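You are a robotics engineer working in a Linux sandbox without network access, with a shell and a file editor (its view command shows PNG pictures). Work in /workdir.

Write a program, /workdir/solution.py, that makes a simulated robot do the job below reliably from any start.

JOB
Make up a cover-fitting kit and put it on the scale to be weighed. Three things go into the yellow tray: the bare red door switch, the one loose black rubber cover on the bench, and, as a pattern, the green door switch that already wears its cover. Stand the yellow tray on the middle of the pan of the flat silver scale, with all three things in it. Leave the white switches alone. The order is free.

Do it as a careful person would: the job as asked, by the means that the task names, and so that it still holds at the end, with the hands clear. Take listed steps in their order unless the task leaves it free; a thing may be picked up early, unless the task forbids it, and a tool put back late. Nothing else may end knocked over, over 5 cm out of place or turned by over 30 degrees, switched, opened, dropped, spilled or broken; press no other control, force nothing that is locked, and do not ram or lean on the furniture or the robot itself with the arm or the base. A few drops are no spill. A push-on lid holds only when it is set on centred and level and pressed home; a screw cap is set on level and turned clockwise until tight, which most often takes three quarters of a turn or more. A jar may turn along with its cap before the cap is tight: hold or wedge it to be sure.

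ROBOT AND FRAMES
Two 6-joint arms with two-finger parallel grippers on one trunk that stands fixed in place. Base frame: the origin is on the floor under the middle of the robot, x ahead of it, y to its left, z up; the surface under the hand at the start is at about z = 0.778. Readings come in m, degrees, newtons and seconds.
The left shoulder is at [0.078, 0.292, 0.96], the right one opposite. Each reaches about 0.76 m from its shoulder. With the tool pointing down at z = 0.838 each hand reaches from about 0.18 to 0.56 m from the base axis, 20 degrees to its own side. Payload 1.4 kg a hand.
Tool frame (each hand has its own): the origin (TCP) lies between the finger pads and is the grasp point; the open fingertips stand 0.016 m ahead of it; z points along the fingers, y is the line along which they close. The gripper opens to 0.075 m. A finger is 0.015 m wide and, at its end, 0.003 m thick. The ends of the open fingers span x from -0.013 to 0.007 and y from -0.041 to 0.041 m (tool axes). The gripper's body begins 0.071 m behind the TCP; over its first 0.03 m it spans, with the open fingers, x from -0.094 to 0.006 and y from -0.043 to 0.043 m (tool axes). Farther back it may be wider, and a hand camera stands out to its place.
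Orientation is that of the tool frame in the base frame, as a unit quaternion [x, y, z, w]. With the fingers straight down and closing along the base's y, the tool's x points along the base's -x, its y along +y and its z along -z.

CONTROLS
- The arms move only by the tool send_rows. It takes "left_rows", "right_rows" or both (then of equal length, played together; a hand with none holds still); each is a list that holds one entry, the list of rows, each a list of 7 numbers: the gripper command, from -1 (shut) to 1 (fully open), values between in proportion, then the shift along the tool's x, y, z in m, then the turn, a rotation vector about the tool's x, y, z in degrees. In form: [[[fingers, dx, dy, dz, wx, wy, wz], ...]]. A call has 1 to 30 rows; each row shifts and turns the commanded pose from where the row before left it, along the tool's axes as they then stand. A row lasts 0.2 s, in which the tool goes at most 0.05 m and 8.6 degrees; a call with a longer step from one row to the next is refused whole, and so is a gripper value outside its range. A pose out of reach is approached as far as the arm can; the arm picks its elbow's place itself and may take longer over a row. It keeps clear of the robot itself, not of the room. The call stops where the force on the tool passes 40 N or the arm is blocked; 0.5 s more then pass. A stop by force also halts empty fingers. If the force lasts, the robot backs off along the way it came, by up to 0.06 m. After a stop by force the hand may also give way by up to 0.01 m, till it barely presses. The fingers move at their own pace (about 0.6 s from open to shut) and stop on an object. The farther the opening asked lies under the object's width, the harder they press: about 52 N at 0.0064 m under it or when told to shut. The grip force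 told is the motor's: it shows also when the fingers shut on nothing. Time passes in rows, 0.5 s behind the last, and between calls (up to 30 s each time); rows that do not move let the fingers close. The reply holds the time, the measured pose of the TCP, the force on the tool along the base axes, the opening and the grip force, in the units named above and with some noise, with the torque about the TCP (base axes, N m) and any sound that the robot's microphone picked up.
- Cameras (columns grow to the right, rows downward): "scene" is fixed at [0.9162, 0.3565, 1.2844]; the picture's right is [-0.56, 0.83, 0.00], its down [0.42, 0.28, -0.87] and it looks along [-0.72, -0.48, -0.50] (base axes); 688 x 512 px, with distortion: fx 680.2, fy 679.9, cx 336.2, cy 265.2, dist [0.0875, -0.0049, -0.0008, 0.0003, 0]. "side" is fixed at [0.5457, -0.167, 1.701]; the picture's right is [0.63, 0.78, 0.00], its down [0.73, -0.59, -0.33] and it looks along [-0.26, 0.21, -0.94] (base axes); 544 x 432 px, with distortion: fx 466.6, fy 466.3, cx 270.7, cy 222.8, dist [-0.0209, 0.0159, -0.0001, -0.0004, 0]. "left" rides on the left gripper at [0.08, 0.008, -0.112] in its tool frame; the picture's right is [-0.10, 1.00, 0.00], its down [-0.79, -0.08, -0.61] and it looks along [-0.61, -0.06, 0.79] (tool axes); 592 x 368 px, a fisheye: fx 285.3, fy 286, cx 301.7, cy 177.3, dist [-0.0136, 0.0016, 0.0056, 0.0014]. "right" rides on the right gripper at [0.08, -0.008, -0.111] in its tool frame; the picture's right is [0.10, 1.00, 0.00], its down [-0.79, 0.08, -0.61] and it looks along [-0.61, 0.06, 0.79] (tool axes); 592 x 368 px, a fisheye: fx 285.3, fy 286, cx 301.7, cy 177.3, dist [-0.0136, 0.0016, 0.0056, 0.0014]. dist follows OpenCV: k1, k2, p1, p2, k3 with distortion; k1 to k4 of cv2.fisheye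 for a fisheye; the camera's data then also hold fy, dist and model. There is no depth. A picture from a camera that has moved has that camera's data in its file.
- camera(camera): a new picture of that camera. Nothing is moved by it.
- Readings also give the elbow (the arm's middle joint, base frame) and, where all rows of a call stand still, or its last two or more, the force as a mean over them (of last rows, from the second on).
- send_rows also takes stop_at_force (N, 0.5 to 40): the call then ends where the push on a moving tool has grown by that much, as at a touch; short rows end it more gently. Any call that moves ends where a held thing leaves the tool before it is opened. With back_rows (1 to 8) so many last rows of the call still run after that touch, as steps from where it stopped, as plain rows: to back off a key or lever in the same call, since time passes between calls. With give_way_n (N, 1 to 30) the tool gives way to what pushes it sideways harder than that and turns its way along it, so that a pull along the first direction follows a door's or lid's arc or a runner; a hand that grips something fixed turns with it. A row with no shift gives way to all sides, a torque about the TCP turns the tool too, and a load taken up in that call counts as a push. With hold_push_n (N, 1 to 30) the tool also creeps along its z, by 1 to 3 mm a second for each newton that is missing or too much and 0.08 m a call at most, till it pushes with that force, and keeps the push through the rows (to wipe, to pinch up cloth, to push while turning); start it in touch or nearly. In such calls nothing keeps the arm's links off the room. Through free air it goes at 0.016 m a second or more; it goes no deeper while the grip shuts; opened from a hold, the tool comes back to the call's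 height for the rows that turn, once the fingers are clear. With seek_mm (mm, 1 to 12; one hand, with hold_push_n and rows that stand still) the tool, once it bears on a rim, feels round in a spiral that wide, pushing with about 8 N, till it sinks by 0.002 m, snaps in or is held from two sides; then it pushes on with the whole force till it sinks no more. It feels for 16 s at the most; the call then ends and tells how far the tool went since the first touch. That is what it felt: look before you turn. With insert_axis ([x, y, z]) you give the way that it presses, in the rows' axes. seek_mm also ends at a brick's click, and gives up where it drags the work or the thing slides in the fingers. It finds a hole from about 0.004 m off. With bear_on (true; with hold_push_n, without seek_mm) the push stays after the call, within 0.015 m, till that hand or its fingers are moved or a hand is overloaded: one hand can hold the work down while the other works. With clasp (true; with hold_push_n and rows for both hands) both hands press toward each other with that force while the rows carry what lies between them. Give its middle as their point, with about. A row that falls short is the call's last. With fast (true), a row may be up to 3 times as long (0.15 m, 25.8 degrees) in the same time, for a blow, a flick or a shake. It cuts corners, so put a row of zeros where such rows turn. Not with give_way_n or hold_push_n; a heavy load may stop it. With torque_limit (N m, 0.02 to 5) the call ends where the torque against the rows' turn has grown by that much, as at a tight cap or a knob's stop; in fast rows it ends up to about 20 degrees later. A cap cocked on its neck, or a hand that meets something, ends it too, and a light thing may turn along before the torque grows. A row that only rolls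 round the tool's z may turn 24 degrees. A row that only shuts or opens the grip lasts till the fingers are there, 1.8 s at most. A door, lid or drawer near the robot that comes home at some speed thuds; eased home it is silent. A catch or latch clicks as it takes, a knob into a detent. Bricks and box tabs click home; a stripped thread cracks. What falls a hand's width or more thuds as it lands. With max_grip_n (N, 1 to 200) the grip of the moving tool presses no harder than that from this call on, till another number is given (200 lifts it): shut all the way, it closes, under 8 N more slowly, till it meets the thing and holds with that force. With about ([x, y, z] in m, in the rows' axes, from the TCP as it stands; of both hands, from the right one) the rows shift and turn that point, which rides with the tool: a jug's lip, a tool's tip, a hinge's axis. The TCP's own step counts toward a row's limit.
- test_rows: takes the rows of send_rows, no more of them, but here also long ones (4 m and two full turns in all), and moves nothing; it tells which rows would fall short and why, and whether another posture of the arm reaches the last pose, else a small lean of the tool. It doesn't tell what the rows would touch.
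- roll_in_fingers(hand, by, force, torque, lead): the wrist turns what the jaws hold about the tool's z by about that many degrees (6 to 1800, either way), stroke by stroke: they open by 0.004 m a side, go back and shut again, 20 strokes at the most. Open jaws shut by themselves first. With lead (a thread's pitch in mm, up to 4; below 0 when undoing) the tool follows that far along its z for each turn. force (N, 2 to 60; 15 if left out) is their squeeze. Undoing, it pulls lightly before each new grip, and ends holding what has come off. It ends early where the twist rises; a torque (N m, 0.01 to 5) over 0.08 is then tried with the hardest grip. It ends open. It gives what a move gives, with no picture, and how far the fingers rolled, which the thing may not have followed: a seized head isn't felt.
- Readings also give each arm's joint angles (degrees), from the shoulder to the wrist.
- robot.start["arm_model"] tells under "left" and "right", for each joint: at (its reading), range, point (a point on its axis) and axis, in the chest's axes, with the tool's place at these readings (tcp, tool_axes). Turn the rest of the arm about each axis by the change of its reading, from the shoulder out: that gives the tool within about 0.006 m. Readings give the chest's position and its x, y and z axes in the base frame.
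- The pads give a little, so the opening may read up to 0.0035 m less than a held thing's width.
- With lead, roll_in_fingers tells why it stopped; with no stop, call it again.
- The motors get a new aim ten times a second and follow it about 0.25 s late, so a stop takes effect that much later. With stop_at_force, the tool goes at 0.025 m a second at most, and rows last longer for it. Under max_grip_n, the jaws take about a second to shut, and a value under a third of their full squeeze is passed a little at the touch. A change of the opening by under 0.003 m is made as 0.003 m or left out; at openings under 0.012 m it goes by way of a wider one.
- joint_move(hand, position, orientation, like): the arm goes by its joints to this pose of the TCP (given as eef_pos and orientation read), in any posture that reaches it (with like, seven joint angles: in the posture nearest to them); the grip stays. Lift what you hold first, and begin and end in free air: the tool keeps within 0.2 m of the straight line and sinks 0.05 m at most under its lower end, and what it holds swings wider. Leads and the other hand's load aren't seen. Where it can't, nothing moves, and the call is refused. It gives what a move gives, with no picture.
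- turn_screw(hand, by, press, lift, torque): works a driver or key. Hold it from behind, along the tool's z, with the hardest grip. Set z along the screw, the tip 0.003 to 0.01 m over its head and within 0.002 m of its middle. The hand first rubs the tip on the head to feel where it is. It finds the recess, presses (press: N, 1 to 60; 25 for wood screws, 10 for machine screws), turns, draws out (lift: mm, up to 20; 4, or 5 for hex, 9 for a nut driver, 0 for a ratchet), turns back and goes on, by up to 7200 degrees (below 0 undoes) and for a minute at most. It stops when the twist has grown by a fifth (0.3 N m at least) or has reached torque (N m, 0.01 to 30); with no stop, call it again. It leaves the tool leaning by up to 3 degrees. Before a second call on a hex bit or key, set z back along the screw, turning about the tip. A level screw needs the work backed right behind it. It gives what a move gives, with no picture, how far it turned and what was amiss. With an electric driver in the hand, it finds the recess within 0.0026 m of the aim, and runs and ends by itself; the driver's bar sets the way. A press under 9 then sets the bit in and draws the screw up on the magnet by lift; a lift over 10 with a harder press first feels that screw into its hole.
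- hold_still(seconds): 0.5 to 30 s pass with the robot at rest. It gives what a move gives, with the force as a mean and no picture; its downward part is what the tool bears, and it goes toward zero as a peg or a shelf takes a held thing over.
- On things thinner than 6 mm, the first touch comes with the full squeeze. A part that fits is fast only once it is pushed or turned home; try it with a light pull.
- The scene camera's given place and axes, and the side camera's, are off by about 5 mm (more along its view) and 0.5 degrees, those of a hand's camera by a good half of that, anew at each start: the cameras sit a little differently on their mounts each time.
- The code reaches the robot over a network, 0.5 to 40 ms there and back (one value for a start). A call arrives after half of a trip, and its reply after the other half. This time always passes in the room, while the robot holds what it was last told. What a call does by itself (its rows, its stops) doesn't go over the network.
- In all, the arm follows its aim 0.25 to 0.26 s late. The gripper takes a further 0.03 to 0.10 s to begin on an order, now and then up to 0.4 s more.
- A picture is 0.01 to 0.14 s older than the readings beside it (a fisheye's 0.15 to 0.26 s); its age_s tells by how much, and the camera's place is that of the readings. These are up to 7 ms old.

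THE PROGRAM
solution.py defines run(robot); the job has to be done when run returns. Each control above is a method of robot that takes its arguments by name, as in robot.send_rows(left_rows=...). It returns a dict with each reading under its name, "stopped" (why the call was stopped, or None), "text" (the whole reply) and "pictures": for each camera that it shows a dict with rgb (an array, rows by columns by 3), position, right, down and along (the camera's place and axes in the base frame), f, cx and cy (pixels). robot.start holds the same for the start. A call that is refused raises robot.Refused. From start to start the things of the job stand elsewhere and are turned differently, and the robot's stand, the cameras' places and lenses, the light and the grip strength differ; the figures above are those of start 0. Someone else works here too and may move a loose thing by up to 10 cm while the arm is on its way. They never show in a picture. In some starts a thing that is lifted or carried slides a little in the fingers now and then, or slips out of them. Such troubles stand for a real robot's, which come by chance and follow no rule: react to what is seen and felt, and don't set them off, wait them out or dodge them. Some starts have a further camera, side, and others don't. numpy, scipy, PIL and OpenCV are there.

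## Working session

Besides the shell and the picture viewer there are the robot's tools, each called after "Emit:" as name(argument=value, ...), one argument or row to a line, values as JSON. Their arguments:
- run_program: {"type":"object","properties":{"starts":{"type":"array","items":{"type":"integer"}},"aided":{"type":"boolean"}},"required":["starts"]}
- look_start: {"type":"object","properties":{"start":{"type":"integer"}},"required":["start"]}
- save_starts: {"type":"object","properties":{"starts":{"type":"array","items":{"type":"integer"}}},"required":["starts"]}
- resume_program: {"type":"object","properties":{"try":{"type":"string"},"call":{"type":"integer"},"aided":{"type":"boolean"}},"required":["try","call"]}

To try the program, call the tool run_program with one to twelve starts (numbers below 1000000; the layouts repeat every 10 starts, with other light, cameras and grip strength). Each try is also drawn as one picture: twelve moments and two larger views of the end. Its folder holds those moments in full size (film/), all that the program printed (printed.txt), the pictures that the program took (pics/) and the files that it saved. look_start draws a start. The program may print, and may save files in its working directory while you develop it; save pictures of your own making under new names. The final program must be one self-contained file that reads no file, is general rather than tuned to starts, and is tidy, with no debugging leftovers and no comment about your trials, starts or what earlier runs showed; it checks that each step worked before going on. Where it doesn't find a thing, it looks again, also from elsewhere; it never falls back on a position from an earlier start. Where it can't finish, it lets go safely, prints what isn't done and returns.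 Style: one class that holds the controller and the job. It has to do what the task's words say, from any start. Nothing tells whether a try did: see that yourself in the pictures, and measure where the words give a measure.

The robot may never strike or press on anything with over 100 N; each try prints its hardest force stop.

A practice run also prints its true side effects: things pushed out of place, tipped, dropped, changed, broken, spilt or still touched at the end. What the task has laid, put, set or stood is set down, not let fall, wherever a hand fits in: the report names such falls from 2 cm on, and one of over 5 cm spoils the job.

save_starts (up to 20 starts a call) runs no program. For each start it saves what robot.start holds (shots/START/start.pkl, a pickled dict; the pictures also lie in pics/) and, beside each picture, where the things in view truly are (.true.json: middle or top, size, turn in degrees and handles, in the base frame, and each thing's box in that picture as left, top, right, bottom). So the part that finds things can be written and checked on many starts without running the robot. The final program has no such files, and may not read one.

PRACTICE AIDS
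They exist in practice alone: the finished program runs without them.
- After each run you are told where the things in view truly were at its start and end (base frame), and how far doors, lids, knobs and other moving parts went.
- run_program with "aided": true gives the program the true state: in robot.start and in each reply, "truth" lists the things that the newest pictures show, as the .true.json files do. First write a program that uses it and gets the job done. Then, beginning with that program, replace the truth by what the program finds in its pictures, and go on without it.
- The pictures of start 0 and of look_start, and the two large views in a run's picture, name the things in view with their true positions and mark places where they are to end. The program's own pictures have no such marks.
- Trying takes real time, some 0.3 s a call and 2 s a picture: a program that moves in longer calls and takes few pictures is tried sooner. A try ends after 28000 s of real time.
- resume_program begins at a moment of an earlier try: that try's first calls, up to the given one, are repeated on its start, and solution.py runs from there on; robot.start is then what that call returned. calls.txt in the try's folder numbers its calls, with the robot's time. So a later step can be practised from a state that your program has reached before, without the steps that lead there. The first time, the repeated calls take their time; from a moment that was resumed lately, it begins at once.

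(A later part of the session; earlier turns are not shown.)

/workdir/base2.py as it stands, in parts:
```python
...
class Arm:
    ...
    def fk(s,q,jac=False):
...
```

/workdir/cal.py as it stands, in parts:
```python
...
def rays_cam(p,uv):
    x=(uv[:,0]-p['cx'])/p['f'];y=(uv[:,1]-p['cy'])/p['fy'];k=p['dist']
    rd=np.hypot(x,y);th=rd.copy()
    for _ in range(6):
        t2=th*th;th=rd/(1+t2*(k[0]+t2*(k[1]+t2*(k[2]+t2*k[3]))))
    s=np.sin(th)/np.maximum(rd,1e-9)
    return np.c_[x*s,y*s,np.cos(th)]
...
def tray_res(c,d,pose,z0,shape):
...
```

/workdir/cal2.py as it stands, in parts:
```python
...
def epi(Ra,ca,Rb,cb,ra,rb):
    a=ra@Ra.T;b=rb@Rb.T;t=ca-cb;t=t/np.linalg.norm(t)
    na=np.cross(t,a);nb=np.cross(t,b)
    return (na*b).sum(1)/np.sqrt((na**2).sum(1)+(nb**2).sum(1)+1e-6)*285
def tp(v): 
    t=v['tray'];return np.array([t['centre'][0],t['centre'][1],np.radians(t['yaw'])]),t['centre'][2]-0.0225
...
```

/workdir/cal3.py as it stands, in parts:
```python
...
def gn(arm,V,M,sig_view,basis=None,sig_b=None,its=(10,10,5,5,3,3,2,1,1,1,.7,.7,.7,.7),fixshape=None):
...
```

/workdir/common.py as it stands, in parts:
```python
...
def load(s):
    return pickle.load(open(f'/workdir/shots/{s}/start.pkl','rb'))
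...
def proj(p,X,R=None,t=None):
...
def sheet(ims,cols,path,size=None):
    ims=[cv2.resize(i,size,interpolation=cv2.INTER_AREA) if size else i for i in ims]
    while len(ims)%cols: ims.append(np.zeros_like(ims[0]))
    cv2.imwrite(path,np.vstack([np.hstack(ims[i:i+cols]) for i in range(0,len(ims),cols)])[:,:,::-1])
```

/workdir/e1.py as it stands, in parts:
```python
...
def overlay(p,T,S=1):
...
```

```bash
cd /workdir; cat > cal4.py <<'E'
from cal3 import *
for s,h in[(8,'left'),(2,'right'),(0,'left'),(3,'right')]:
    arm,V,M=pickle.load(open(f'v/prep{s}{h}.pkl','rb'));x,dq,PS=pickle.load(open(f'v/fit{s}{h}.pkl','rb'))
    Q=np.array([v['q'] for v in V]);dq=np.degrees(dq)
    sg=np.sign(np.diff(Q,axis=0,prepend=Q[:1]))
    print(s,h,'q range',np.degrees(Q.min(0)).round(0),np.degrees(Q.max(0)).round(0))
    for k in range(6):
        print('  j',k,'corr q',np.array([np.corrcoef(dq[:,k],Q[:,j])[0,1] for j in range(6)]).round(2),'slope',np.polyfit(np.degrees(Q[:,k]),dq[:,k],1)[0].round(4),'corr sg',np.corrcoef(dq[:,k],sg[:,k])[0,1].round(2))
    E=[]
    for v,d in zip(V,dq):
        p0,R0=arm.fk(v['q']);p1,R1=arm.fk(v['q']+np.radians(d));p2,R2=arm.fk(v['q']+np.radians(dq.mean(0)))
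        E.append(np.r_[(p1-p0)*1e3,Rot.from_matrix(R1@R0.T).as_rotvec(degrees=True),(p1-p2)*1e3,Rot.from_matrix(R1@R2.T).as_rotvec(degrees=True)])
    E=np.array(E);print('  tcp err mean',E.mean(0)[:6].round(1),'std',E.std(0)[:6].round(1),'after offsets std',E.std(0)[6:].round(1))
E
python3 cal4.py
```

```text
8 left q range [  2.  -2.  37.  28.  58. -58.] [ 60.  54. 122.  83. 113.  83.]
  j 0 corr q [-0.62  0.39 -0.38  0.42 -0.28  0.42] slope -0.0258 corr sg -0.56
  j 1 corr q [-0.16 -0.25  0.3  -0.43 -0.4  -0.35] slope -0.006 corr sg -0.28
  j 2 corr q [ 0.3  -0.67  0.53 -0.39  0.06 -0.23] slope 0.0126 corr sg 0.31
  j 3 corr q [ 0.31  0.52 -0.59  0.4   0.08  0.22] slope 0.0122 corr sg 0.21
  j 4 corr q [ 0.27  0.48 -0.54  0.61  0.4   0.46] slope 0.0086 corr sg 0.07
  j 5 corr q [-0.77  0.11 -0.21  0.42 -0.49  0.04] slope 0.0004 corr sg 0.06
  tcp err mean [  0.3  16.1 -10.6   2.6   4.7   1.8] std [3.2 4.8 5.  1.3 0.8 0.3] after offsets std [2.4 3.8 4.1 0.6 0.7 0.3]
2 right q range [ 18. -12.  40.  27.  61. -49.] [ 60.  54. 114.  78. 116.  89.]
  j 0 corr q [-0.43  0.23 -0.24  0.23 -0.25  0.4 ] slope -0.0124 corr sg -0.47
  j 1 corr q [ 0.04  0.5  -0.23  0.02 -0.04  0.33] slope 0.0105 corr sg 0.05
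  j 2 corr q [ 0.46 -0.79  0.64 -0.38  0.45  0.05] slope 0.0208 corr sg 0.34
  j 3 corr q [-0.43  0.66 -0.67  0.49 -0.41 -0.03] slope 0.0172 corr sg -0.03
  j 4 corr q [ 0.59  0.32 -0.37  0.4   0.45  0.46] slope 0.0062 corr sg 0.25
  j 5 corr q [-0.45  0.35 -0.38  0.48 -0.21  0.38] slope 0.0031 corr sg 0.02
  tcp err mean [ -0.1 -12.8 -10.6  -3.7   1.9   0.5] std [2.9 2.8 2.3 0.8 0.5 0.1] after offsets std [1.7 2.6 2.4 0.3 0.1 0.2]
0 left q range [ 15.   1.  32.  29.  70. -44.] [ 56.  57. 119.  84. 114.  80.]
  j 0 corr q [-0.43 -0.08  0.1   0.01 -0.48  0.01] slope -0.0083 corr sg -0.78
  j 1 corr q [ 0.34  0.18 -0.12 -0.13  0.1  -0.14] slope 0.001 corr sg -0.22
  j 2 corr q [ 0.25 -0.45  0.42 -0.45 -0.09 -0.03] slope 0.0027 corr sg 0.31
  j 3 corr q [ 0.02  0.36 -0.39  0.38  0.29  0.32] slope 0.0038 corr sg 0.14
  j 4 corr q [ 0.01  0.05 -0.11  0.11 -0.36  0.21] slope -0.0036 corr sg -0.51
  j 5 corr q [-0.5  -0.05  0.08  0.07 -0.67 -0.4 ] slope -0.0015 corr sg -0.27
  tcp err mean [ 1.6 -0.3 -4.8 -0.4  0.6  2.2] std [1.1 1.  1.  0.3 0.4 0.2] after offsets std [0.7 1.1 0.8 0.1 0.1 0.1]
3 right q range [ 18. -14.  36.  20.  56. -55.] [ 65.  59. 117.  80. 119.  92.]
  j 0 corr q [-0.49 -0.07  0.2  -0.37 -0.5  -0.38] slope -0.0055 corr sg -0.86
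  j 1 corr q [ 0.61  0.44 -0.55  0.5   0.51  0.21] slope 0.0035 corr sg 0.25
  j 2 corr q [-0.74  0.56 -0.41  0.24 -0.64 -0.11] slope -0.0065 corr sg -0.19
  j 3 corr q [ 0.48 -0.75  0.66 -0.53  0.39 -0.14] slope -0.0103 corr sg -0.15
  j 4 corr q [-0.82 -0.1   0.24 -0.29 -0.72 -0.14] slope -0.0094 corr sg -0.68
  j 5 corr q [ 0.02 -0.54  0.61 -0.67  0.06 -0.11] slope -0.0003 corr sg -0.07
  tcp err mean [ 1.2  3.7 -1.1  0.7 -0.3  4.5] std [2.3 1.2 1.8 0.8 1.4 0.2] after offsets std [0.8 0.6 1.4 0.2 0.1 0.1]
```

```bash
cd /workdir; cat > crops.py <<'E'
from cal3 import *
def vcam(p,R,c,X,half=0.04,n=300,marks=()):
    d=X-c;dist=np.linalg.norm(d);d/=dist
    r=np.cross(d,[0,0,1.]);r/=np.linalg.norm(r);dn=np.cross(d,r)
    g=np.linspace(-half,half,n);P=X+g[None,:,None]*r+g[:,None,None]*dn
    uv=proj(p,P,R,c).astype(np.float32)
    im=cv2.remap(p['rgb'],uv[...,0],uv[...,1],cv2.INTER_CUBIC)
    im=(255*(im/255.)**0.6).astype(np.uint8)
    def pr(Y):
        Y=np.asarray(Y)-c;Y=Y*(dist/(Y@d))[...,None]+c-X
        return np.stack([Y@r,Y@dn],-1)/half*(n-1)/2+(n-1)/2
    return im,pr,dist
if __name__=='__main__':
  ims=[]
  for name in('red master switch','green master switch','new rubber cover'):
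    C=[]
    for s in(0,3,2):
      for h in('left','right'):
        arm,V,M=pickle.load(open(f'v/prep{s}{h}.pkl','rb'));x,dq,PS=pickle.load(open(f'v/fit{s}{h}.pkl','rb'))
        for v,(R,c) in zip(V,PS):
            t=[t for t in v['truth'] if t['name']==name]
            if not t: continue
            X=np.array(t[0]['centre']);u=proj(v['p'],X,R,c)
            if not(25<u[1]<200 and 40<u[0]<550):continue
            im,pr,dist=vcam(v['p'],R,c,X)
            for k,col in enumerate([(255,0,0),(0,255,0),(0,0,255)]):
                cv2.line(im,tuple(pr(X).astype(int)),tuple(pr(X+np.eye(3)[k]*0.01).astype(int)),col,1)
            C.append((dist,im))
    C.sort(key=lambda a:a[0]);ims+=[c[1] for c in C[:6]]
  sheet(ims,6,'v/a.png')
E
python3 crops.py
```

```text
(no output)
```

View /workdir/v/a.png

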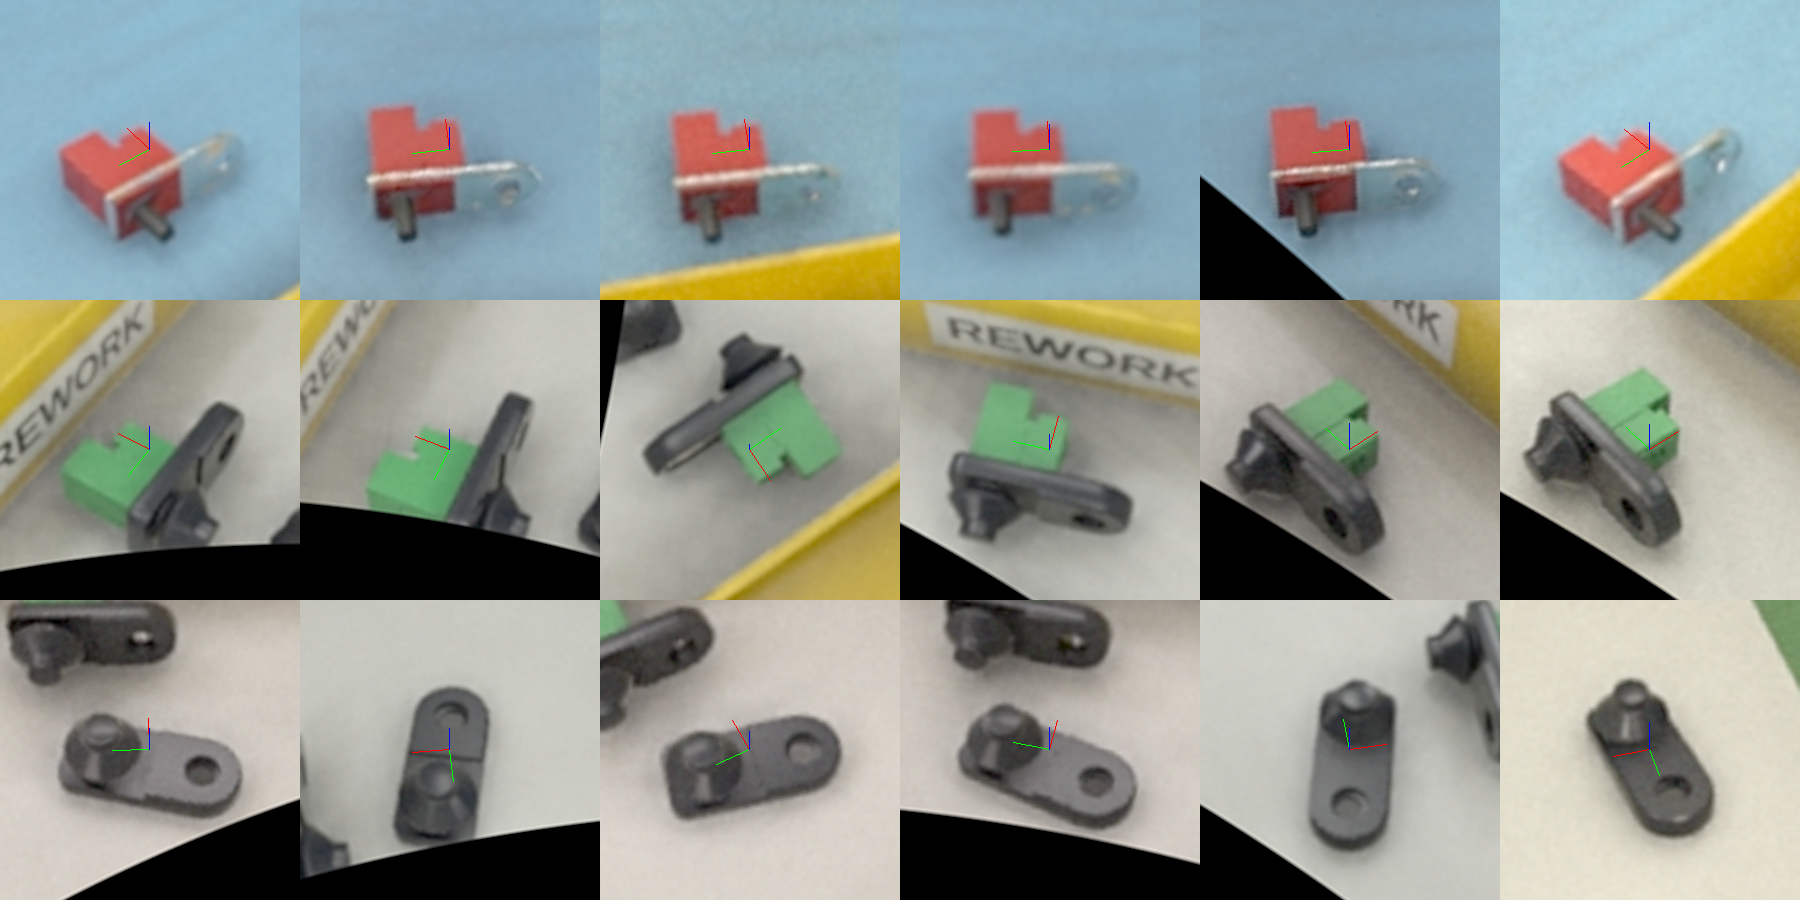

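```bash
cd /workdir; cat > cal5.py <<'E'
from cal3 import *
def torques(arm,q):
    p,R,J,P=arm.fk(q,True);A=J[3:].T
    masses=[(1.0,(P[1]+P[2])/2,1),(1.0,(P[2]+P[3])/2,2),(0.5,P[4],3),(0.8,P[5]+R[:,2]*0.03,5)]
    return np.array([sum(m*9.81*np.dot(A[k],np.cross(r-P[k],[0,0,-1])) for m,r,l in masses if l>=k) for k in range(6)])
if __name__=='__main__':
  for s in map(int,sys.argv[1:]):
    for h in('left','right'):
        arm,V,M=pickle.load(open(f'v/prep{s}{h}.pkl','rb'))
        M=[m for m in M if len(m[2])>20]
        Q=np.array([v['q'] for v in V]);sg=np.sign(np.diff(Q,axis=0,prepend=Q[:1]))
        T=np.array([torques(arm,q) for q in Q])
        for name,B,sb in[('none',None,None),('flex',[np.diag(t)[:,1:5] for t in T],[.01,.01,.02,.02]),('flex+bl',[np.c_[np.diag(t)[:,1:5],np.diag(g)] for t,g in zip(T,sg)],[.01,.01,.02,.02]+[.01]*6),('fl+bl+gain',[np.c_[np.diag(t)[:,1:5],np.diag(g),np.diag(q-Q.mean(0))] for t,g,q in zip(T,sg,Q)],[.01,.01,.02,.02]+[.01]*6+[.02]*6)]:
            x,dq,PS,a,b,shape=gn(arm,V,M,[.004]*6,B,sb,fixshape=[.085,.06,.0115,.0022,.041],its=(10,10,5,3,2,1,1,.7,.7,.7))
            nb=0 if B is None else B[0].shape[1];y=x[17+nb:].reshape(-1,6)
            E=np.array([arm.fk(q,True)[2]@d for q,d in zip(Q,y)]).std(0)
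            print(s,h,name,'off',np.degrees(x[:6]).round(1),'b',np.degrees(x[17:17+nb]).round(2),'mt',(x[9:12]*1e3).round(1),'res',(E[:3]*1e3).round(1),np.degrees(E[3:]).round(2),a.round(2),b.round(2))
E
export OMP_NUM_THREADS=1; (python3 cal5.py 0 2 > v/o1 & python3 cal5.py 3 8 > v/o2; wait); cat v/o1 v/o2 | tr -s ' '
```

```text
0 left none off [-0.4 0.5 0.3 -0.6 -0.3 2. ] b [] mt [-3.1 -1.6 0.4] res [0.6 0.9 0.6] [0.11 0.09 0.13] 0.52 0.34
0 left flex off [-0.4 0.5 -0.9 -0.5 -0.3 2. ] b [0. 0.25 0.03 0.31] mt [-3.1 -1.6 0.7] res [0.6 0.9 0.5] [0.1 0.07 0.13] 0.52 0.34
0 left flex+bl off [-0.4 0.5 -0.8 -0.5 -0.3 2. ] b [ 0.01 0.21 0.05 0.3 -0.12 -0.02 0.04 0.03 -0.04 -0.03] mt [-3.2 -1.6 0.3] res [0.5 0.6 0.4] [0.1 0.07 0.11] 0.52 0.34
0 left fl+bl+gain off [-0.4 0.5 -0.8 -0.7 -0.3 2. ] b [ 0.02 0.21 0.32 0.06 -0.12 -0.02 0.06 0.02 -0.04 -0.03 -0.06 -0.05 0.01 0.38 -0.15 -0.01] mt [-3.3 -1.5 0.1] res [0.5 0.6 0.4] [0.09 0.05 0.11] 0.52 0.34
0 right none off [-0. -0.2 1.4 -1.9 -0.6 -0.6] b [] mt [-0.9 2. 4.4] res [0.7 0.9 0.9] [0.1 0.11 0.15] 0.41 0.45
0 right flex off [-0. -0.7 1.4 -1.9 -0.6 -0.6] b [ 0.05 -0.03 0.25 0.22] mt [-0.8 2. 4.8] res [0.6 0.8 0.6] [0.07 0.09 0.15] 0.41 0.45
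0 right flex+bl off [-0.1 -0.6 1.4 -2. -0.6 -0.6] b [ 0.05 -0.03 0.37 0.02 -0.08 -0.03 -0.06 0.03 -0.06 -0.01] mt [-0.7 2. 4.2] res [0.6 0.8 0.7] [0.09 0.08 0.12] 0.41 0.46
0 right fl+bl+gain off [-0. -0.5 1.2 -2.7 -0.6 -0.6] b [ 0.02 0.11 0.88 0.02 -0.11 -0.04 -0.02 0.04 -0.06 -0.02 0.35 -0.09 -0.68 0.05 0.09 0.03] mt [-1.3 2.1 4.5] res [0.5 0.7 0.8] [0.1 0.09 0.11] 0.4 0.44
2 left none off [ 0.5 0.5 -0.2 0.6 0.5 -7. ] b [] mt [ 1.9 -2.9 5.1] res [0.8 1. 0.9] [0.15 0.1 0.1 ] 0.43 0.29
2 left flex off [ 0.5 0.4 -1.4 0.6 0.5 -7. ] b [ 0.01 0.22 0.1 -0.2 ] mt [ 2. -2.9 5.3] res [0.8 0.9 0.8] [0.13 0.08 0.1 ] 0.43 0.29
2 left flex+bl off [ 0.5 0.4 -1.1 0.5 0.5 -7. ] b [ 0.02 0.17 0.08 0.07 -0.1 -0.05 0.03 -0. 0.03 -0.03] mt [ 2. -2.8 4.7] res [0.7 0.7 0.7] [0.13 0.07 0.13] 0.43 0.29
2 left fl+bl+gain off [ 0.6 -0.1 -0.9 0.4 0.5 -7. ] b [ 0.1 0.07 0.58 0.02 -0.11 -0.04 -0.04 -0.04 0.04 -0.08 0.1 -0.06 0.73 0.85 -0.09 0.15] mt [ 2. -2.6 4.7] res [0.6 0.7 0.7] [0.12 0.08 0.13] 0.43 0.29
2 right none off [-0.8 2.1 -2. 3.6 1. -1.7] b [] mt [-4.3 3.1 4.6] res [1.4 2. 1.4] [0.28 0.19 0.15] 0.64 0.43
2 right flex off [-0.8 1.7 -4. 3.1 1. -1.8] b [ 0.04 0.4 0.75 -1.26] mt [-4.1 2.9 4.9] res [1.1 1.8 1.5] [0.25 0.16 0.15] 0.64 0.42
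2 right flex+bl off [-0.8 1.5 -3.6 3.2 1. -1.8] b [ 0.09 0.29 0.52 -1.21 -0.19 -0.08 0.23 0.11 -0.03 -0.11] mt [-3.6 2.8 3.4] res [1. 1.2 1.5] [0.24 0.19 0.12] 0.63 0.41
2 right fl+bl+gain off [-0.8 1.4 -3.6 3.7 1. -1.8] b [ 0.17 0.08 0.96 -0.24 -0.17 -0.05 0.04 -0.01 -0.03 -0.12 -0.35 0.5 2.44 2.68 0.3 0.09] mt [-2.7 2.5 3.2] res [0.9 1.1 1. ] [0.23 0.13 0.11] 0.58 0.38
3 left none off [ 0.4 -0.1 0.6 -1.6 -0.1 -0.3] b [] mt [ 1.1 -1. 1. ] res [0.7 0.9 1. ] [0.14 0.17 0.15] 0.61 0.24
3 left flex off [ 0.4 -0.6 0.9 -1.7 -0.1 -0.2] b [ 0.06 -0.09 0.46 1.18] mt [ 0.9 -0.9 1.6] res [0.8 0.8 0.7] [0.1 0.14 0.15] 0.61 0.23
3 left flex+bl off [ 0.4 -0.6 1. -1.7 -0.1 -0.2] b [ 0.06 -0.1 0.35 1.18 -0.09 -0.03 -0.06 -0.07 -0.01 -0.09] mt [ 1. -0.9 1.2] res [0.7 0.7 0.7] [0.11 0.13 0.11] 0.6 0.23
3 left fl+bl+gain off [ 0.4 -0.8 0.9 -1.5 -0.1 -0.3] b [ 0.07 -0.06 -0.06 0.26 -0.12 -0.02 -0.03 -0.05 -0.01 -0.06 0.31 -0.22 -0.27 -0.67 -0.52 -0.07] mt [ 1. -0.9 1.5] res [0.6 0.6 0.6] [0.1 0.12 0.11] 0.6 0.22
3 right none off [-0.1 0.1 0.3 -1.6 -1.7 -4.6] b [] mt [-1.6 4.4 1.9] res [0.6 0.7 0.9] [0.14 0.11 0.13] 0.45 0.32
3 right flex off [-0.1 -0.3 1.8 -1.6 -1.8 -4.6] b [ 0.05 -0.33 0.57 1.19] mt [-1.8 4.5 2.6] res [0.6 0.6 0.5] [0.07 0.06 0.13] 0.44 0.32
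3 right flex+bl off [-0.1 -0.1 1.7 -1.7 -1.8 -4.7] b [ 0.05 -0.32 0.57 0.92 -0.16 -0.04 -0.06 -0.01 -0.1 -0.03] mt [-1.6 4.4 1.4] res [0.3 0.5 0.4] [0.06 0.07 0.08] 0.44 0.31
3 right fl+bl+gain off [-0.1 -0.3 1.5 -1.8 -1.8 -4.7] b [ 0.06 -0.22 0.44 0.17 -0.16 -0.04 -0.03 0.03 -0.09 -0.03 0.1 -0.23 -0.46 -0.47 -0.4 -0.03] mt [-1.9 4.4 1.5] res [0.4 0.5 0.4] [0.07 0.06 0.08] 0.44 0.31
8 left none off [-1.9 3.6 -4.1 5.9 -0.5 0. ] b [] mt [-7.8 0.5 9.7] res [2. 3.2 4.2] [0.65 0.72 0.26] 0.89 0.3
8 left flex off [-1.9 4.8 -5. 5.2 -0.5 -0. ] b [-0.16 0.22 1.06 -1.24] mt [-7.6 0.6 9.6] res [1.4 3. 3.7] [0.62 0.56 0.27] 0.92 0.31
8 left flex+bl off [-2. 5.2 -5.2 5.5 -0.6 -0. ] b [-0.16 0.19 0.96 -1.11 -0.21 0.04 0.15 0.05 -0.05 0.02] mt [-7.3 0.5 8.8] res [1.7 2.6 3.7] [0.59 0.57 0.25] 0.91 0.29
8 left fl+bl+gain off [-2. 3.8 -4.8 4.7 -0.6 -0. ] b [ 0.03 0.13 1.78 -0.24 -0.12 0.04 0.18 0.02 -0.06 0.1 -1.25 -1.09 0.3 1.45 0.36 -0.31] mt [-6.9 0.9 6.6] res [1.6 2. 3.8] [0.58 0.55 0.23] 0.88 0.28
8 right none off [ 0.6 -0.5 1.1 -2.1 0.9 3. ] b [] mt [ 4. -1.3 -3.8] res [0.8 1. 1.4] [0.16 0.19 0.18] 0.42 0.38
8 right flex off [ 0.6 -1.3 1.7 -2.1 0.9 3.1] b [ 0.08 -0.17 0.75 0.94] mt [ 4. -1.1 -2.7] res [0.7 0.9 1. ] [0.12 0.14 0.17] 0.41 0.39
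8 right flex+bl off [ 0.6 -1.2 1.5 -2.2 0.9 3.1] b [ 0.09 -0.14 0.73 0.81 -0.06 -0.06 -0.11 -0.05 -0.06 -0.04] mt [ 4. -1.1 -3.1] res [0.8 0.9 1.1] [0.12 0.15 0.15] 0.41 0.39
8 right fl+bl+gain off [ 0.6 -1.8 1.5 -2.4 0.9 3. ] b [ 0.13 -0.04 0.61 0.22 -0.08 -0.05 -0.05 -0.01 -0.05 -0.04 0.28 -0.6 -0.63 -0.52 -0.29 0.03] mt [ 3.5 -1. -2.9] res [0.8 0.8 1. ] [0.13 0.16 0.13] 0.4 0.38
```

```bash
cd /workdir; cat > fing.py <<'E'
from cal3 import *
ims=[]
D=pickle.load(open('runs/003_start3/log.pkl','rb'))
for h in('left','right'):
    P=[l['pic']['rgb'] for l in D['log'] if l['cam']==h]
    im=np.median(P,0).astype(np.uint8);im=(255*(im/255.)**0.55).astype(np.uint8)
    l=[l for l in D['log'] if l['cam']==h][0];p=l['pic']
    Rt=Rot.from_quat(l['last'][h+'_orientation']).as_matrix();pt=np.array(l['last'][h+'_eef_pos'])
    im=cv2.resize(im,None,fx=2,fy=2,interpolation=cv2.INTER_CUBIC)
    for sy in(-1,1):
        for X in[(0.007,.0375,.016),(-.013,.0375,.016),(0.007,.041,.016),(0.007,.0375,0),(.006,.0375,-.071),(-.094,.0375,-.071),(.006,.043,-.071),(-0.003,.0375,.016)]:
            u=(proj(p,pt+Rt@(np.array(X)*[1,sy,1]))+.5)*2-.5;cv2.circle(im,tuple(np.round(u).astype(int)),2,(255,0,255),-1)
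    ims.append(im[180:,150:1050])
sheet(ims,2,'v/a.png')
d=load(7);a=d['pictures']['scene']['rgb'];d=load(9);b=d['pictures']['scene']['rgb'];c=load(0)['pictures']['scene']['rgb']
f=lambda im:cv2.resize((255*(im/255.)**0.6).astype(np.uint8),None,fx=2,fy=2,interpolation=cv2.INTER_CUBIC)
sheet([f(a[20:300,230:530]),f(b[20:300,240:540]),f(c[0:280,388:688])],3,'v/b.png')
E
python3 fing.py
```

```text
(no output)
```

View /workdir/v/a.png

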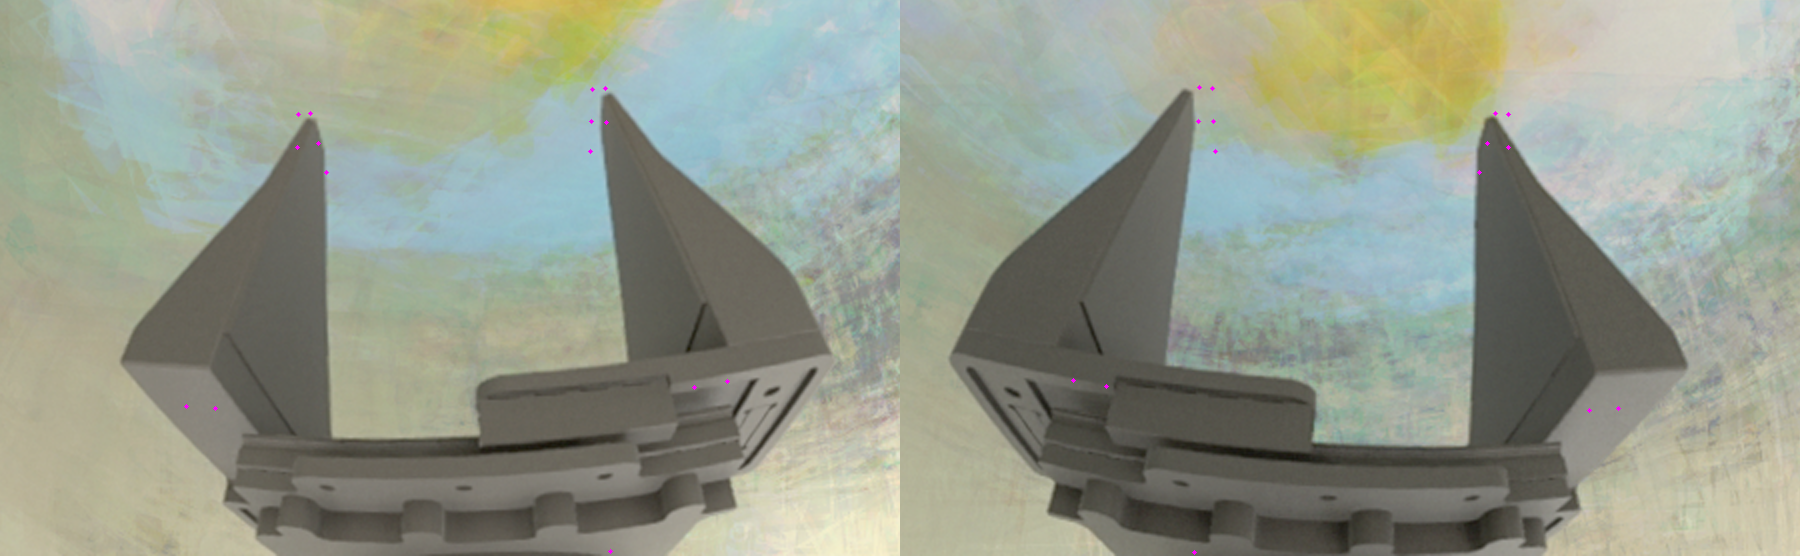

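View /workdir/v/b.png

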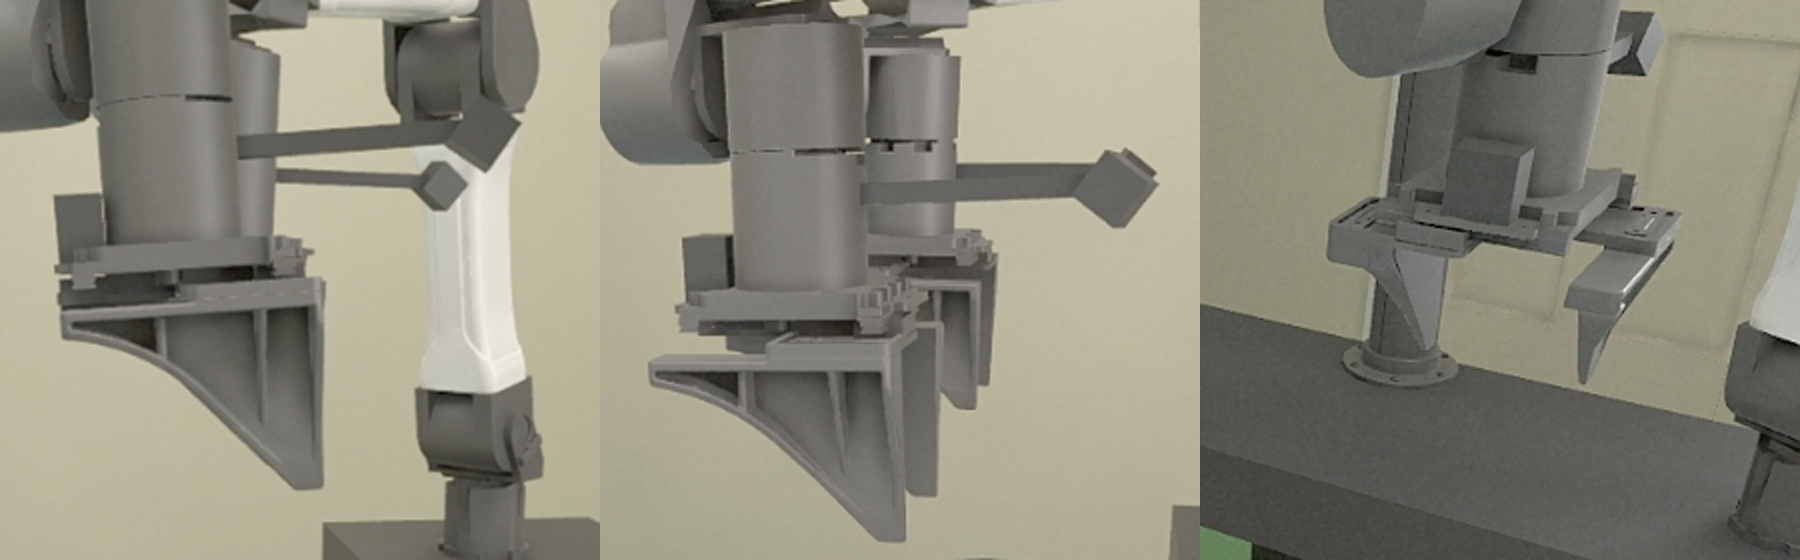

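```bash
cd /workdir; cat > cal6.py <<'E'
from cal3 import *
import e1
arm,V,M=pickle.load(open(f'v/prep8left.pkl','rb'));x,dq,PS=pickle.load(open(f'v/fit8left.pkl','rb'))
ims=[]
for i,v in enumerate(V):
    r=np.concatenate([epi(*PS[a],*PS[b],ra,rb) for a,b,ra,rb in M if i in(a,b)])
    t=tray_res(PS[i][1],v['yc']@PS[i][0].T,*tp(v),[.085,.06,.0115,.0022,.041])
    print(i,len(r),np.median(np.abs(r)).round(2),(np.abs(r)<1).mean().round(2),len(t),np.median(np.abs(t)).round(2),np.degrees(dq[i]).round(1),np.degrees(v['q']).round(0))
    p=dict(v['p']);p['right'],p['down'],p['along']=PS[i][0].T;p['position']=PS[i][1]
    ims.append(e1.overlay(p,v['truth']))
sheet(ims[:6],3,'v/a.png')
E
python3 cal6.py | tr -s ' '
```

```text
0 889 0.74 0.53 106 1.82 [-2. 3.7 -2.7 5.1 -0.7 0.1] [33. 10. 98. 42. 86. 18.]
1 1342 0.36 0.68 83 1.37 [-2.6 3.5 -4. 5.2 -0.9 -0.8] [ 40. 48. 53. 69. 108. -6.]
2 1060 0.75 0.52 99 2.06 [-2.3 4.4 -2.2 4. -1. -0.2] [ 25. -2. 122. 37. 74. -34.]
3 681 2.19 0.45 135 2.53 [-1.7 3.1 -3.7 5.1 -0.2 0.2] [ 37. 47. 55. 81. 109. 69.]
4 562 19.79 0.19 78 1.41 [-2.8 3.7 -2.5 5.4 -0.9 -0.5] [ 60. 4. 104. 60. 109. 72.]
5 988 0.5 0.59 71 1.52 [-2.2 3.2 -3.3 5.3 -0.6 -0.6] [ 50. 41. 44. 82. 104. -14.]
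6 709 5.41 0.39 81 1.4 [-2.2 3.4 -2.7 5.3 -0.7 -0.2] [ 38. 5. 100. 61. 99. 6.]
7 1355 0.37 0.65 84 1.83 [-2.8 3. -2.1 5.2 -1. -0.6] [49. 13. 92. 56. 98. 1.]
8 785 2.51 0.4 132 2.08 [-1.6 3. -3.1 4.8 -0.1 0. ] [ 45. 41. 60. 80. 113. 70.]
9 516 12.04 0.26 123 1.55 [-2.3 3.3 -3.6 5. -0.6 -0.2] [ 33. 46. 57. 80. 77. -42.]
10 673 2.44 0.42 96 1.38 [-1.5 3.2 -3.3 5.5 -0.4 0.5] [31. 38. 49. 78. 88. 53.]
11 621 13.73 0.23 93 1.68 [-2.4 3.5 -3.6 5.4 -0.9 -0.2] [ 31. 40. 65. 66. 70. -37.]
12 1206 0.54 0.56 120 2.34 [-3. 4.1 -2.3 4.3 -1.4 -0.8] [ 38. 6. 115. 28. 90. -16.]
13 758 1.58 0.47 80 1.34 [-1.5 3.7 -3.4 4.5 -1.4 1. ] [ 2. 26. 71. 83. 58. -58.]
14 904 0.85 0.51 137 1.99 [-2. 3.1 -2.9 5.1 -0.6 -0.2] [ 41. 29. 70. 69. 106. 39.]
15 962 0.67 0.54 88 1.2 [-1.6 3.3 -3.4 4.9 -0.3 0.6] [26. 35. 53. 81. 75. -7.]
16 546 7.94 0.36 145 2.25 [-2.4 3.5 -3.5 5.2 -0.4 -0.6] [ 52. 44. 65. 68. 111. 52.]
17 1291 0.38 0.59 103 1.69 [-2.2 3.6 -3. 5.3 -0.8 -0.2] [ 32. 17. 88. 61. 86. -25.]
18 665 11.89 0.28 60 1.73 [-2.4 4.7 -2.3 6.5 -0.6 -0.4] [ 42. 54. 37. 75. 76. -23.]
19 462 34.05 0.19 57 1.71 [-1.6 3.5 -3.5 5.3 -0.7 -0.4] [34. 40. 74. 54. 74. 83.]
20 848 1.18 0.49 91 1.95 [-2.1 3.3 -3.3 5.8 -0.8 -0.1] [38. 54. 37. 69. 80. 14.]
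21 686 9.64 0.3 84 2.53 [-2.9 3.5 -3.4 4.7 -1.4 -0.8] [ 44. 21. 98. 33. 86. -24.]
22 737 1.51 0.43 84 1.71 [-1.2 3.6 -4.2 5.4 -0.8 0.4] [22. 40. 69. 54. 85. 58.]
23 625 1.59 0.46 95 1.95 [-1.9 3.5 -3.3 5.1 -0.9 -0.5] [ 46. 42. 59. 56. 106. 47.]
24 561 1.06 0.49 115 2.12 [-2.1 3.4 -3. 5.3 -0.5 -0.2] [42. 29. 83. 60. 96. 33.]
25 572 25.29 0.28 109 1.85 [-1.3 3.4 -3.8 5. -1. 0.2] [18. 35. 83. 61. 74. 71.]
```

View /workdir/v/a.png

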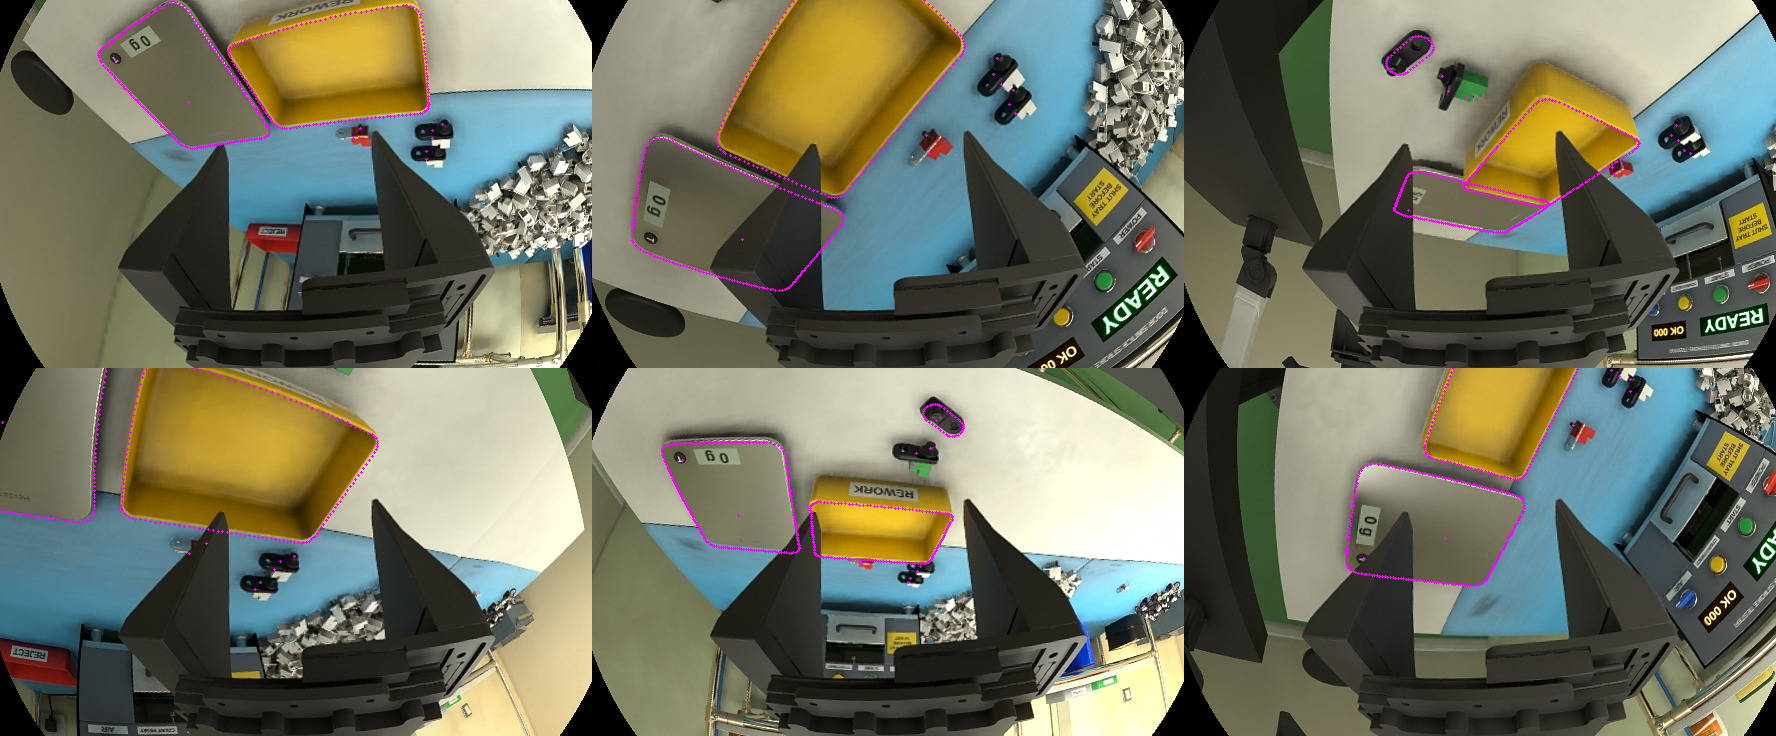

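```bash
cd /workdir; cat > fing2.py <<'E'
from cal3 import *
def tool_cam(p,last,h):
    Rt=Rot.from_quat(last[h+'_orientation']).as_matrix();pt=np.array(last[h+'_eef_pos'])
    R=np.array([p['right'],p['down'],p['along']]).T
    return Rt.T@R,Rt.T@(np.array(p['position'])-pt)
def marks(gray,p,R,c,half):
    out=[]
    for sy in(-1,1):
        for X,d in(((0.006,half+0.0015,0.016),(0,-1)),((0.006,half+0.021,-0.052),(sy,0))):
            u=proj(p,np.array(X)*[1,sy,1],R,c);x0,y0=np.round(u).astype(int)-30
            w=cv2.resize(gray[y0:y0+60,x0:x0+60].astype(np.float32),None,fx=4,fy=4,interpolation=cv2.INTER_LINEAR)
            inner=w[-40:] if d[0]==0 else (w[:,-40:] if sy<0 else w[:,:40])
            t,m=cv2.threshold(np.clip(w,0,255).astype(np.uint8),0,1,cv2.THRESH_BINARY_INV|cv2.THRESH_OTSU)
            n,l,st,_=cv2.connectedComponentsWithStats(m);yy,xx=np.nonzero(l==1+np.argmax(st[1:,4]))
            s=xx*d[0]+yy*d[1];k=s>=s.max()-3
            out.append([x0+(xx[k].mean()+.5)/4-.5,y0+(yy[k].mean()+.5)/4-.5])
    return np.array(out)
if __name__=='__main__':
  A=[]
  for s in(0,2,3,8):
    D=pickle.load(open(f'runs/003_start{s}/log.pkl','rb'))
    for h in('left','right'):
        L=[l for l in D['log'] if l['cam']==h];p=L[0]['pic'];R,c=tool_cam(p,L[0]['last'],h)
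        g=np.percentile([l['pic']['rgb'].max(2) for l in L[:8]],75,axis=0)
        u=marks(g,p,R,c,.0375);d=rays_cam(p,u)@R.T;X=c+d*((0.006-c[0])/d[:,0])[:,None]
        print(s,h,u.round(1).ravel(),(X[:,1:]*1e3).round(1).ravel())
        if s==3:
            g=np.percentile([l['pic']['rgb'].max(2) for l in L],75,axis=0)
            m=(g<105).astype(np.uint8);m[:,:100]=0;m[:,510:]=0;m[:110]=0
            cc=max(cv2.findContours(m,cv2.RETR_EXTERNAL,cv2.CHAIN_APPROX_NONE)[0],key=len);cc=cv2.approxPolyDP(cc,1.2,True)[:,0].astype(float)
            d=rays_cam(p,cc)@R.T;c2=c+np.array([1.1,-1,1] if h=='left' else [-1.6,4.4,1.9])*1e-3
            X=c2+d*((0.006-c2[0])/d[:,0])[:,None];Y=c2+d*((np.sign(d[:,1])*.0375-c2[1])/d[:,1])[:,None]
            for a,b,e in zip(cc,X,Y):
                if a[1]<330 and h=='left':print('     ',a,(b*1e3).round(0),(e*1e3).round(0))
  for s in range(20):
    d=load(s)
    for h in('left','right'):
        p=d['pictures'][h];R,c=tool_cam(p,d,h);u=marks(p['rgb'].max(2),p,R,c,.0375);dd=rays_cam(p,u)@R.T;X=c+dd*((0.006-c[0])/dd[:,0])[:,None];A.append(X[:,1:].ravel()*1e3)
  A=np.array(A);print(np.median(A[::2],0),np.median(A[1::2],0));print(np.median(np.abs(A-np.median(A,0)),0)*1.48);print(A[[0,20,4,24,16,36]].round(1))
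E
python3 fing2.py | tr -s ' '
```

```text
0 left [228.8 143.9 131.1 264.7 380.4 130.6 489. 251. ] [-38.9 20.5 -63.3 -60.5 44.3 21.2 65.8 -64. ]
0 right [219.1 136.6 111. 254.5 373.9 149.8 473.4 275.4] [-43.5 14.2 -65.3 -65.5 38.1 13.6 62.5 -65.5]
2 left [231.4 154.9 138.8 275.8 379.5 142.6 489. 244.9] [-33.6 7.6 -55.8 -65.1 41. 7.7 66.5 -61.6]
2 right [223.1 135.6 112.8 257.6 374. 148.8 469.9 270.7] [-42.2 16.6 -64.5 -66.3 38.4 15.9 62. -62.6]
3 left [229.5 149.3 135.4 269.8 379.1 136.8 485.9 257.3] [-37.5 14.4 -60.6 -62.6 41.6 14.5 63.2 -66.1]
 [469. 225.] [ 6. 63. -49.] [ 41. 38. -77.]
 [441. 198.] [ 6. 56. -33.] [ 35. 38. -63.]
 [410. 172.] [ 6. 48. -14.] [ 26. 38. -40.]
 [400. 162.] [ 6. 46. -6.] [ 23. 38. -29.]
 [384. 141.] [ 6. 43. 13.] [17. 38. -5.]
 [378. 137.] [ 6. 40. 17.] [13. 38. 6.]
 [376. 138.] [ 6. 39. 16.] [10. 38. 10.]
 [376. 162.] [ 6. 34. -5.] [-3. 38. 7.]
 [385. 227.] [ 6. 30. -45.] [-20. 38. -22.]
 [389. 268.] [ 6. 28. -62.] [-31. 38. -38.]
 [388. 271.] [ 6. 27. -63.] [-34. 38. -38.]
 [349. 276.] [ 6. 15. -64.] [-236. 38. 87.]
 [324. 277.] [ 6. 7. -63.] [-5950. -38. 3664.]
 [318. 279.] [ 6. 5. -64.] [-1320. -38. 756.]
 [313. 283.] [ 6. 4. -65.] [-771. -38. 401.]
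 [315. 303.] [ 6. 4. -72.] [-872. -38. 374.]
 [313. 308.] [ 6. 3. -74.] [-732. -38. 285.]
 [242. 309.] [ 6. -18. -74.] [-53. -38. -45.]
 [240. 307.] [ 6. -18. -73.] [-50. -38. -46.]
 [236. 163.] [ 6. -33. 3.] [ -3. -38. 17.]
 [233. 152.] [ 6. -37. 14.] [ 4. -38. 17.]
 [229. 149.] [ 6. -40. 18.] [ 9. -38. 12.]
 [204. 185.] [ 6. -46. -12.] [ 18. -38. -27.]
 [142. 253.] [ 6. -63. -53.] [ 33. -37. -74.]
 [135. 271.] [ 6. -63. -61.] [ 33. -38. -79.]
 [152. 291.] [ 6. -52. -69.] [ 24. -38. -79.]
 [188. 327.] [ 6. -34. -81.] [ -0. -38. -79.]
 [440. 324.] [ 6. 39. -84.] [ 10. 38. -85.]
 [437. 322.] [ 6. 38. -83.] [ 8. 38. -84.]
 [442. 319.] [ 6. 40. -83.] [ 12. 38. -85.]
 [447. 320.] [ 6. 41. -83.] [ 15. 38. -86.]
 [443. 324.] [ 6. 40. -84.] [ 12. 38. -86.]
 [449. 322.] [ 6. 42. -84.] [ 16. 38. -87.]
 [482. 278.] [ 6. 58. -72.] [ 37. 38. -88.]
 [483. 273.] [ 6. 59. -70.] [ 38. 38. -87.]
 [479. 274.] [ 6. 58. -70.] [ 37. 38. -86.]
 [475. 278.] [ 6. 55. -71.] [ 35. 38. -86.]
 [461. 301.] [ 6. 48. -78.] [ 25. 38. -86.]
 [447. 318.] [ 6. 42. -83.] [ 15. 38. -86.]
 [446. 315.] [ 6. 42. -82.] [ 15. 38. -85.]
 [448. 314.] [ 6. 42. -81.] [ 17. 38. -86.]
 [448. 311.] [ 6. 43. -80.] [ 17. 38. -85.]
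 [463. 291.] [ 6. 50. -75.] [ 28. 38. -85.]
 [457. 292.] [ 6. 47. -75.] [ 25. 38. -84.]
 [459. 294.] [ 6. 48. -76.] [ 26. 38. -85.]
 [445. 312.] [ 6. 42. -81.] [ 15. 38. -84.]
 [444. 304.] [ 6. 42. -78.] [ 16. 38. -82.]
 [451. 293.] [ 6. 45. -75.] [ 22. 38. -82.]
 [447. 295.] [ 6. 44. -75.] [ 19. 38. -81.]
 [444. 302.] [ 6. 42. -77.] [ 16. 38. -82.]
 [443. 298.] [ 6. 42. -76.] [ 16. 38. -81.]
 [454. 279.] [ 6. 48. -70.] [ 26. 38. -81.]
 [441. 281.] [ 6. 43. -70.] [ 18. 38. -77.]
 [439. 278.] [ 6. 43. -69.] [ 18. 38. -75.]
 [460. 272.] [ 6. 51. -68.] [ 30. 38. -81.]
 [490. 267.] [ 6. 63. -69.] [ 41. 38. -88.]
3 right [217.2 134.4 110. 251.1 370.5 148.3 469.7 264. ] [-44.9 16.3 -65.9 -64.2 36.5 15. 63.2 -59.8]
8 left [220.6 144.1 118. 266.9 375.3 131.1 488. 250.3] [-44. 21.2 -69.6 -62.3 41.6 21.1 66.2 -63.5]
8 right [229.9 134.4 124.6 256.6 375.9 147.1 468.9 261.9] [-39. 17. -60.1 -65.2 39.1 16.9 62.4 -58.8]
[-40.705 34.16 -63.046 -60.721 39.877 15.326 65.821 -62.689] [-40.632 18.408 -70.815 -53.804 40.526 28.104 71.243 -57.209]
[2.846 8.156 7.052 6.114 4.462 6. 4.344 5.513]
[[-41.7 53.5 -62.6 -60.4 44.1 21.2 65.5 -63.8]
 [-38.3 38.4 -65.6 -60.6 35.5 14.6 57.7 -64.8]
 [-33.4 6.7 -70.5 -59.6 40.7 7. 72.6 -50.2]
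 [-38.5 14.7 -77.2 -35.4 37.1 15.9 64. -60.5]
 [-48.6 55. -69. -61.5 41.9 21.7 65.9 -63.2]
 [-41. 53.8 -61.8 -62.8 39. 12.5 60.4 -64.6]]
```

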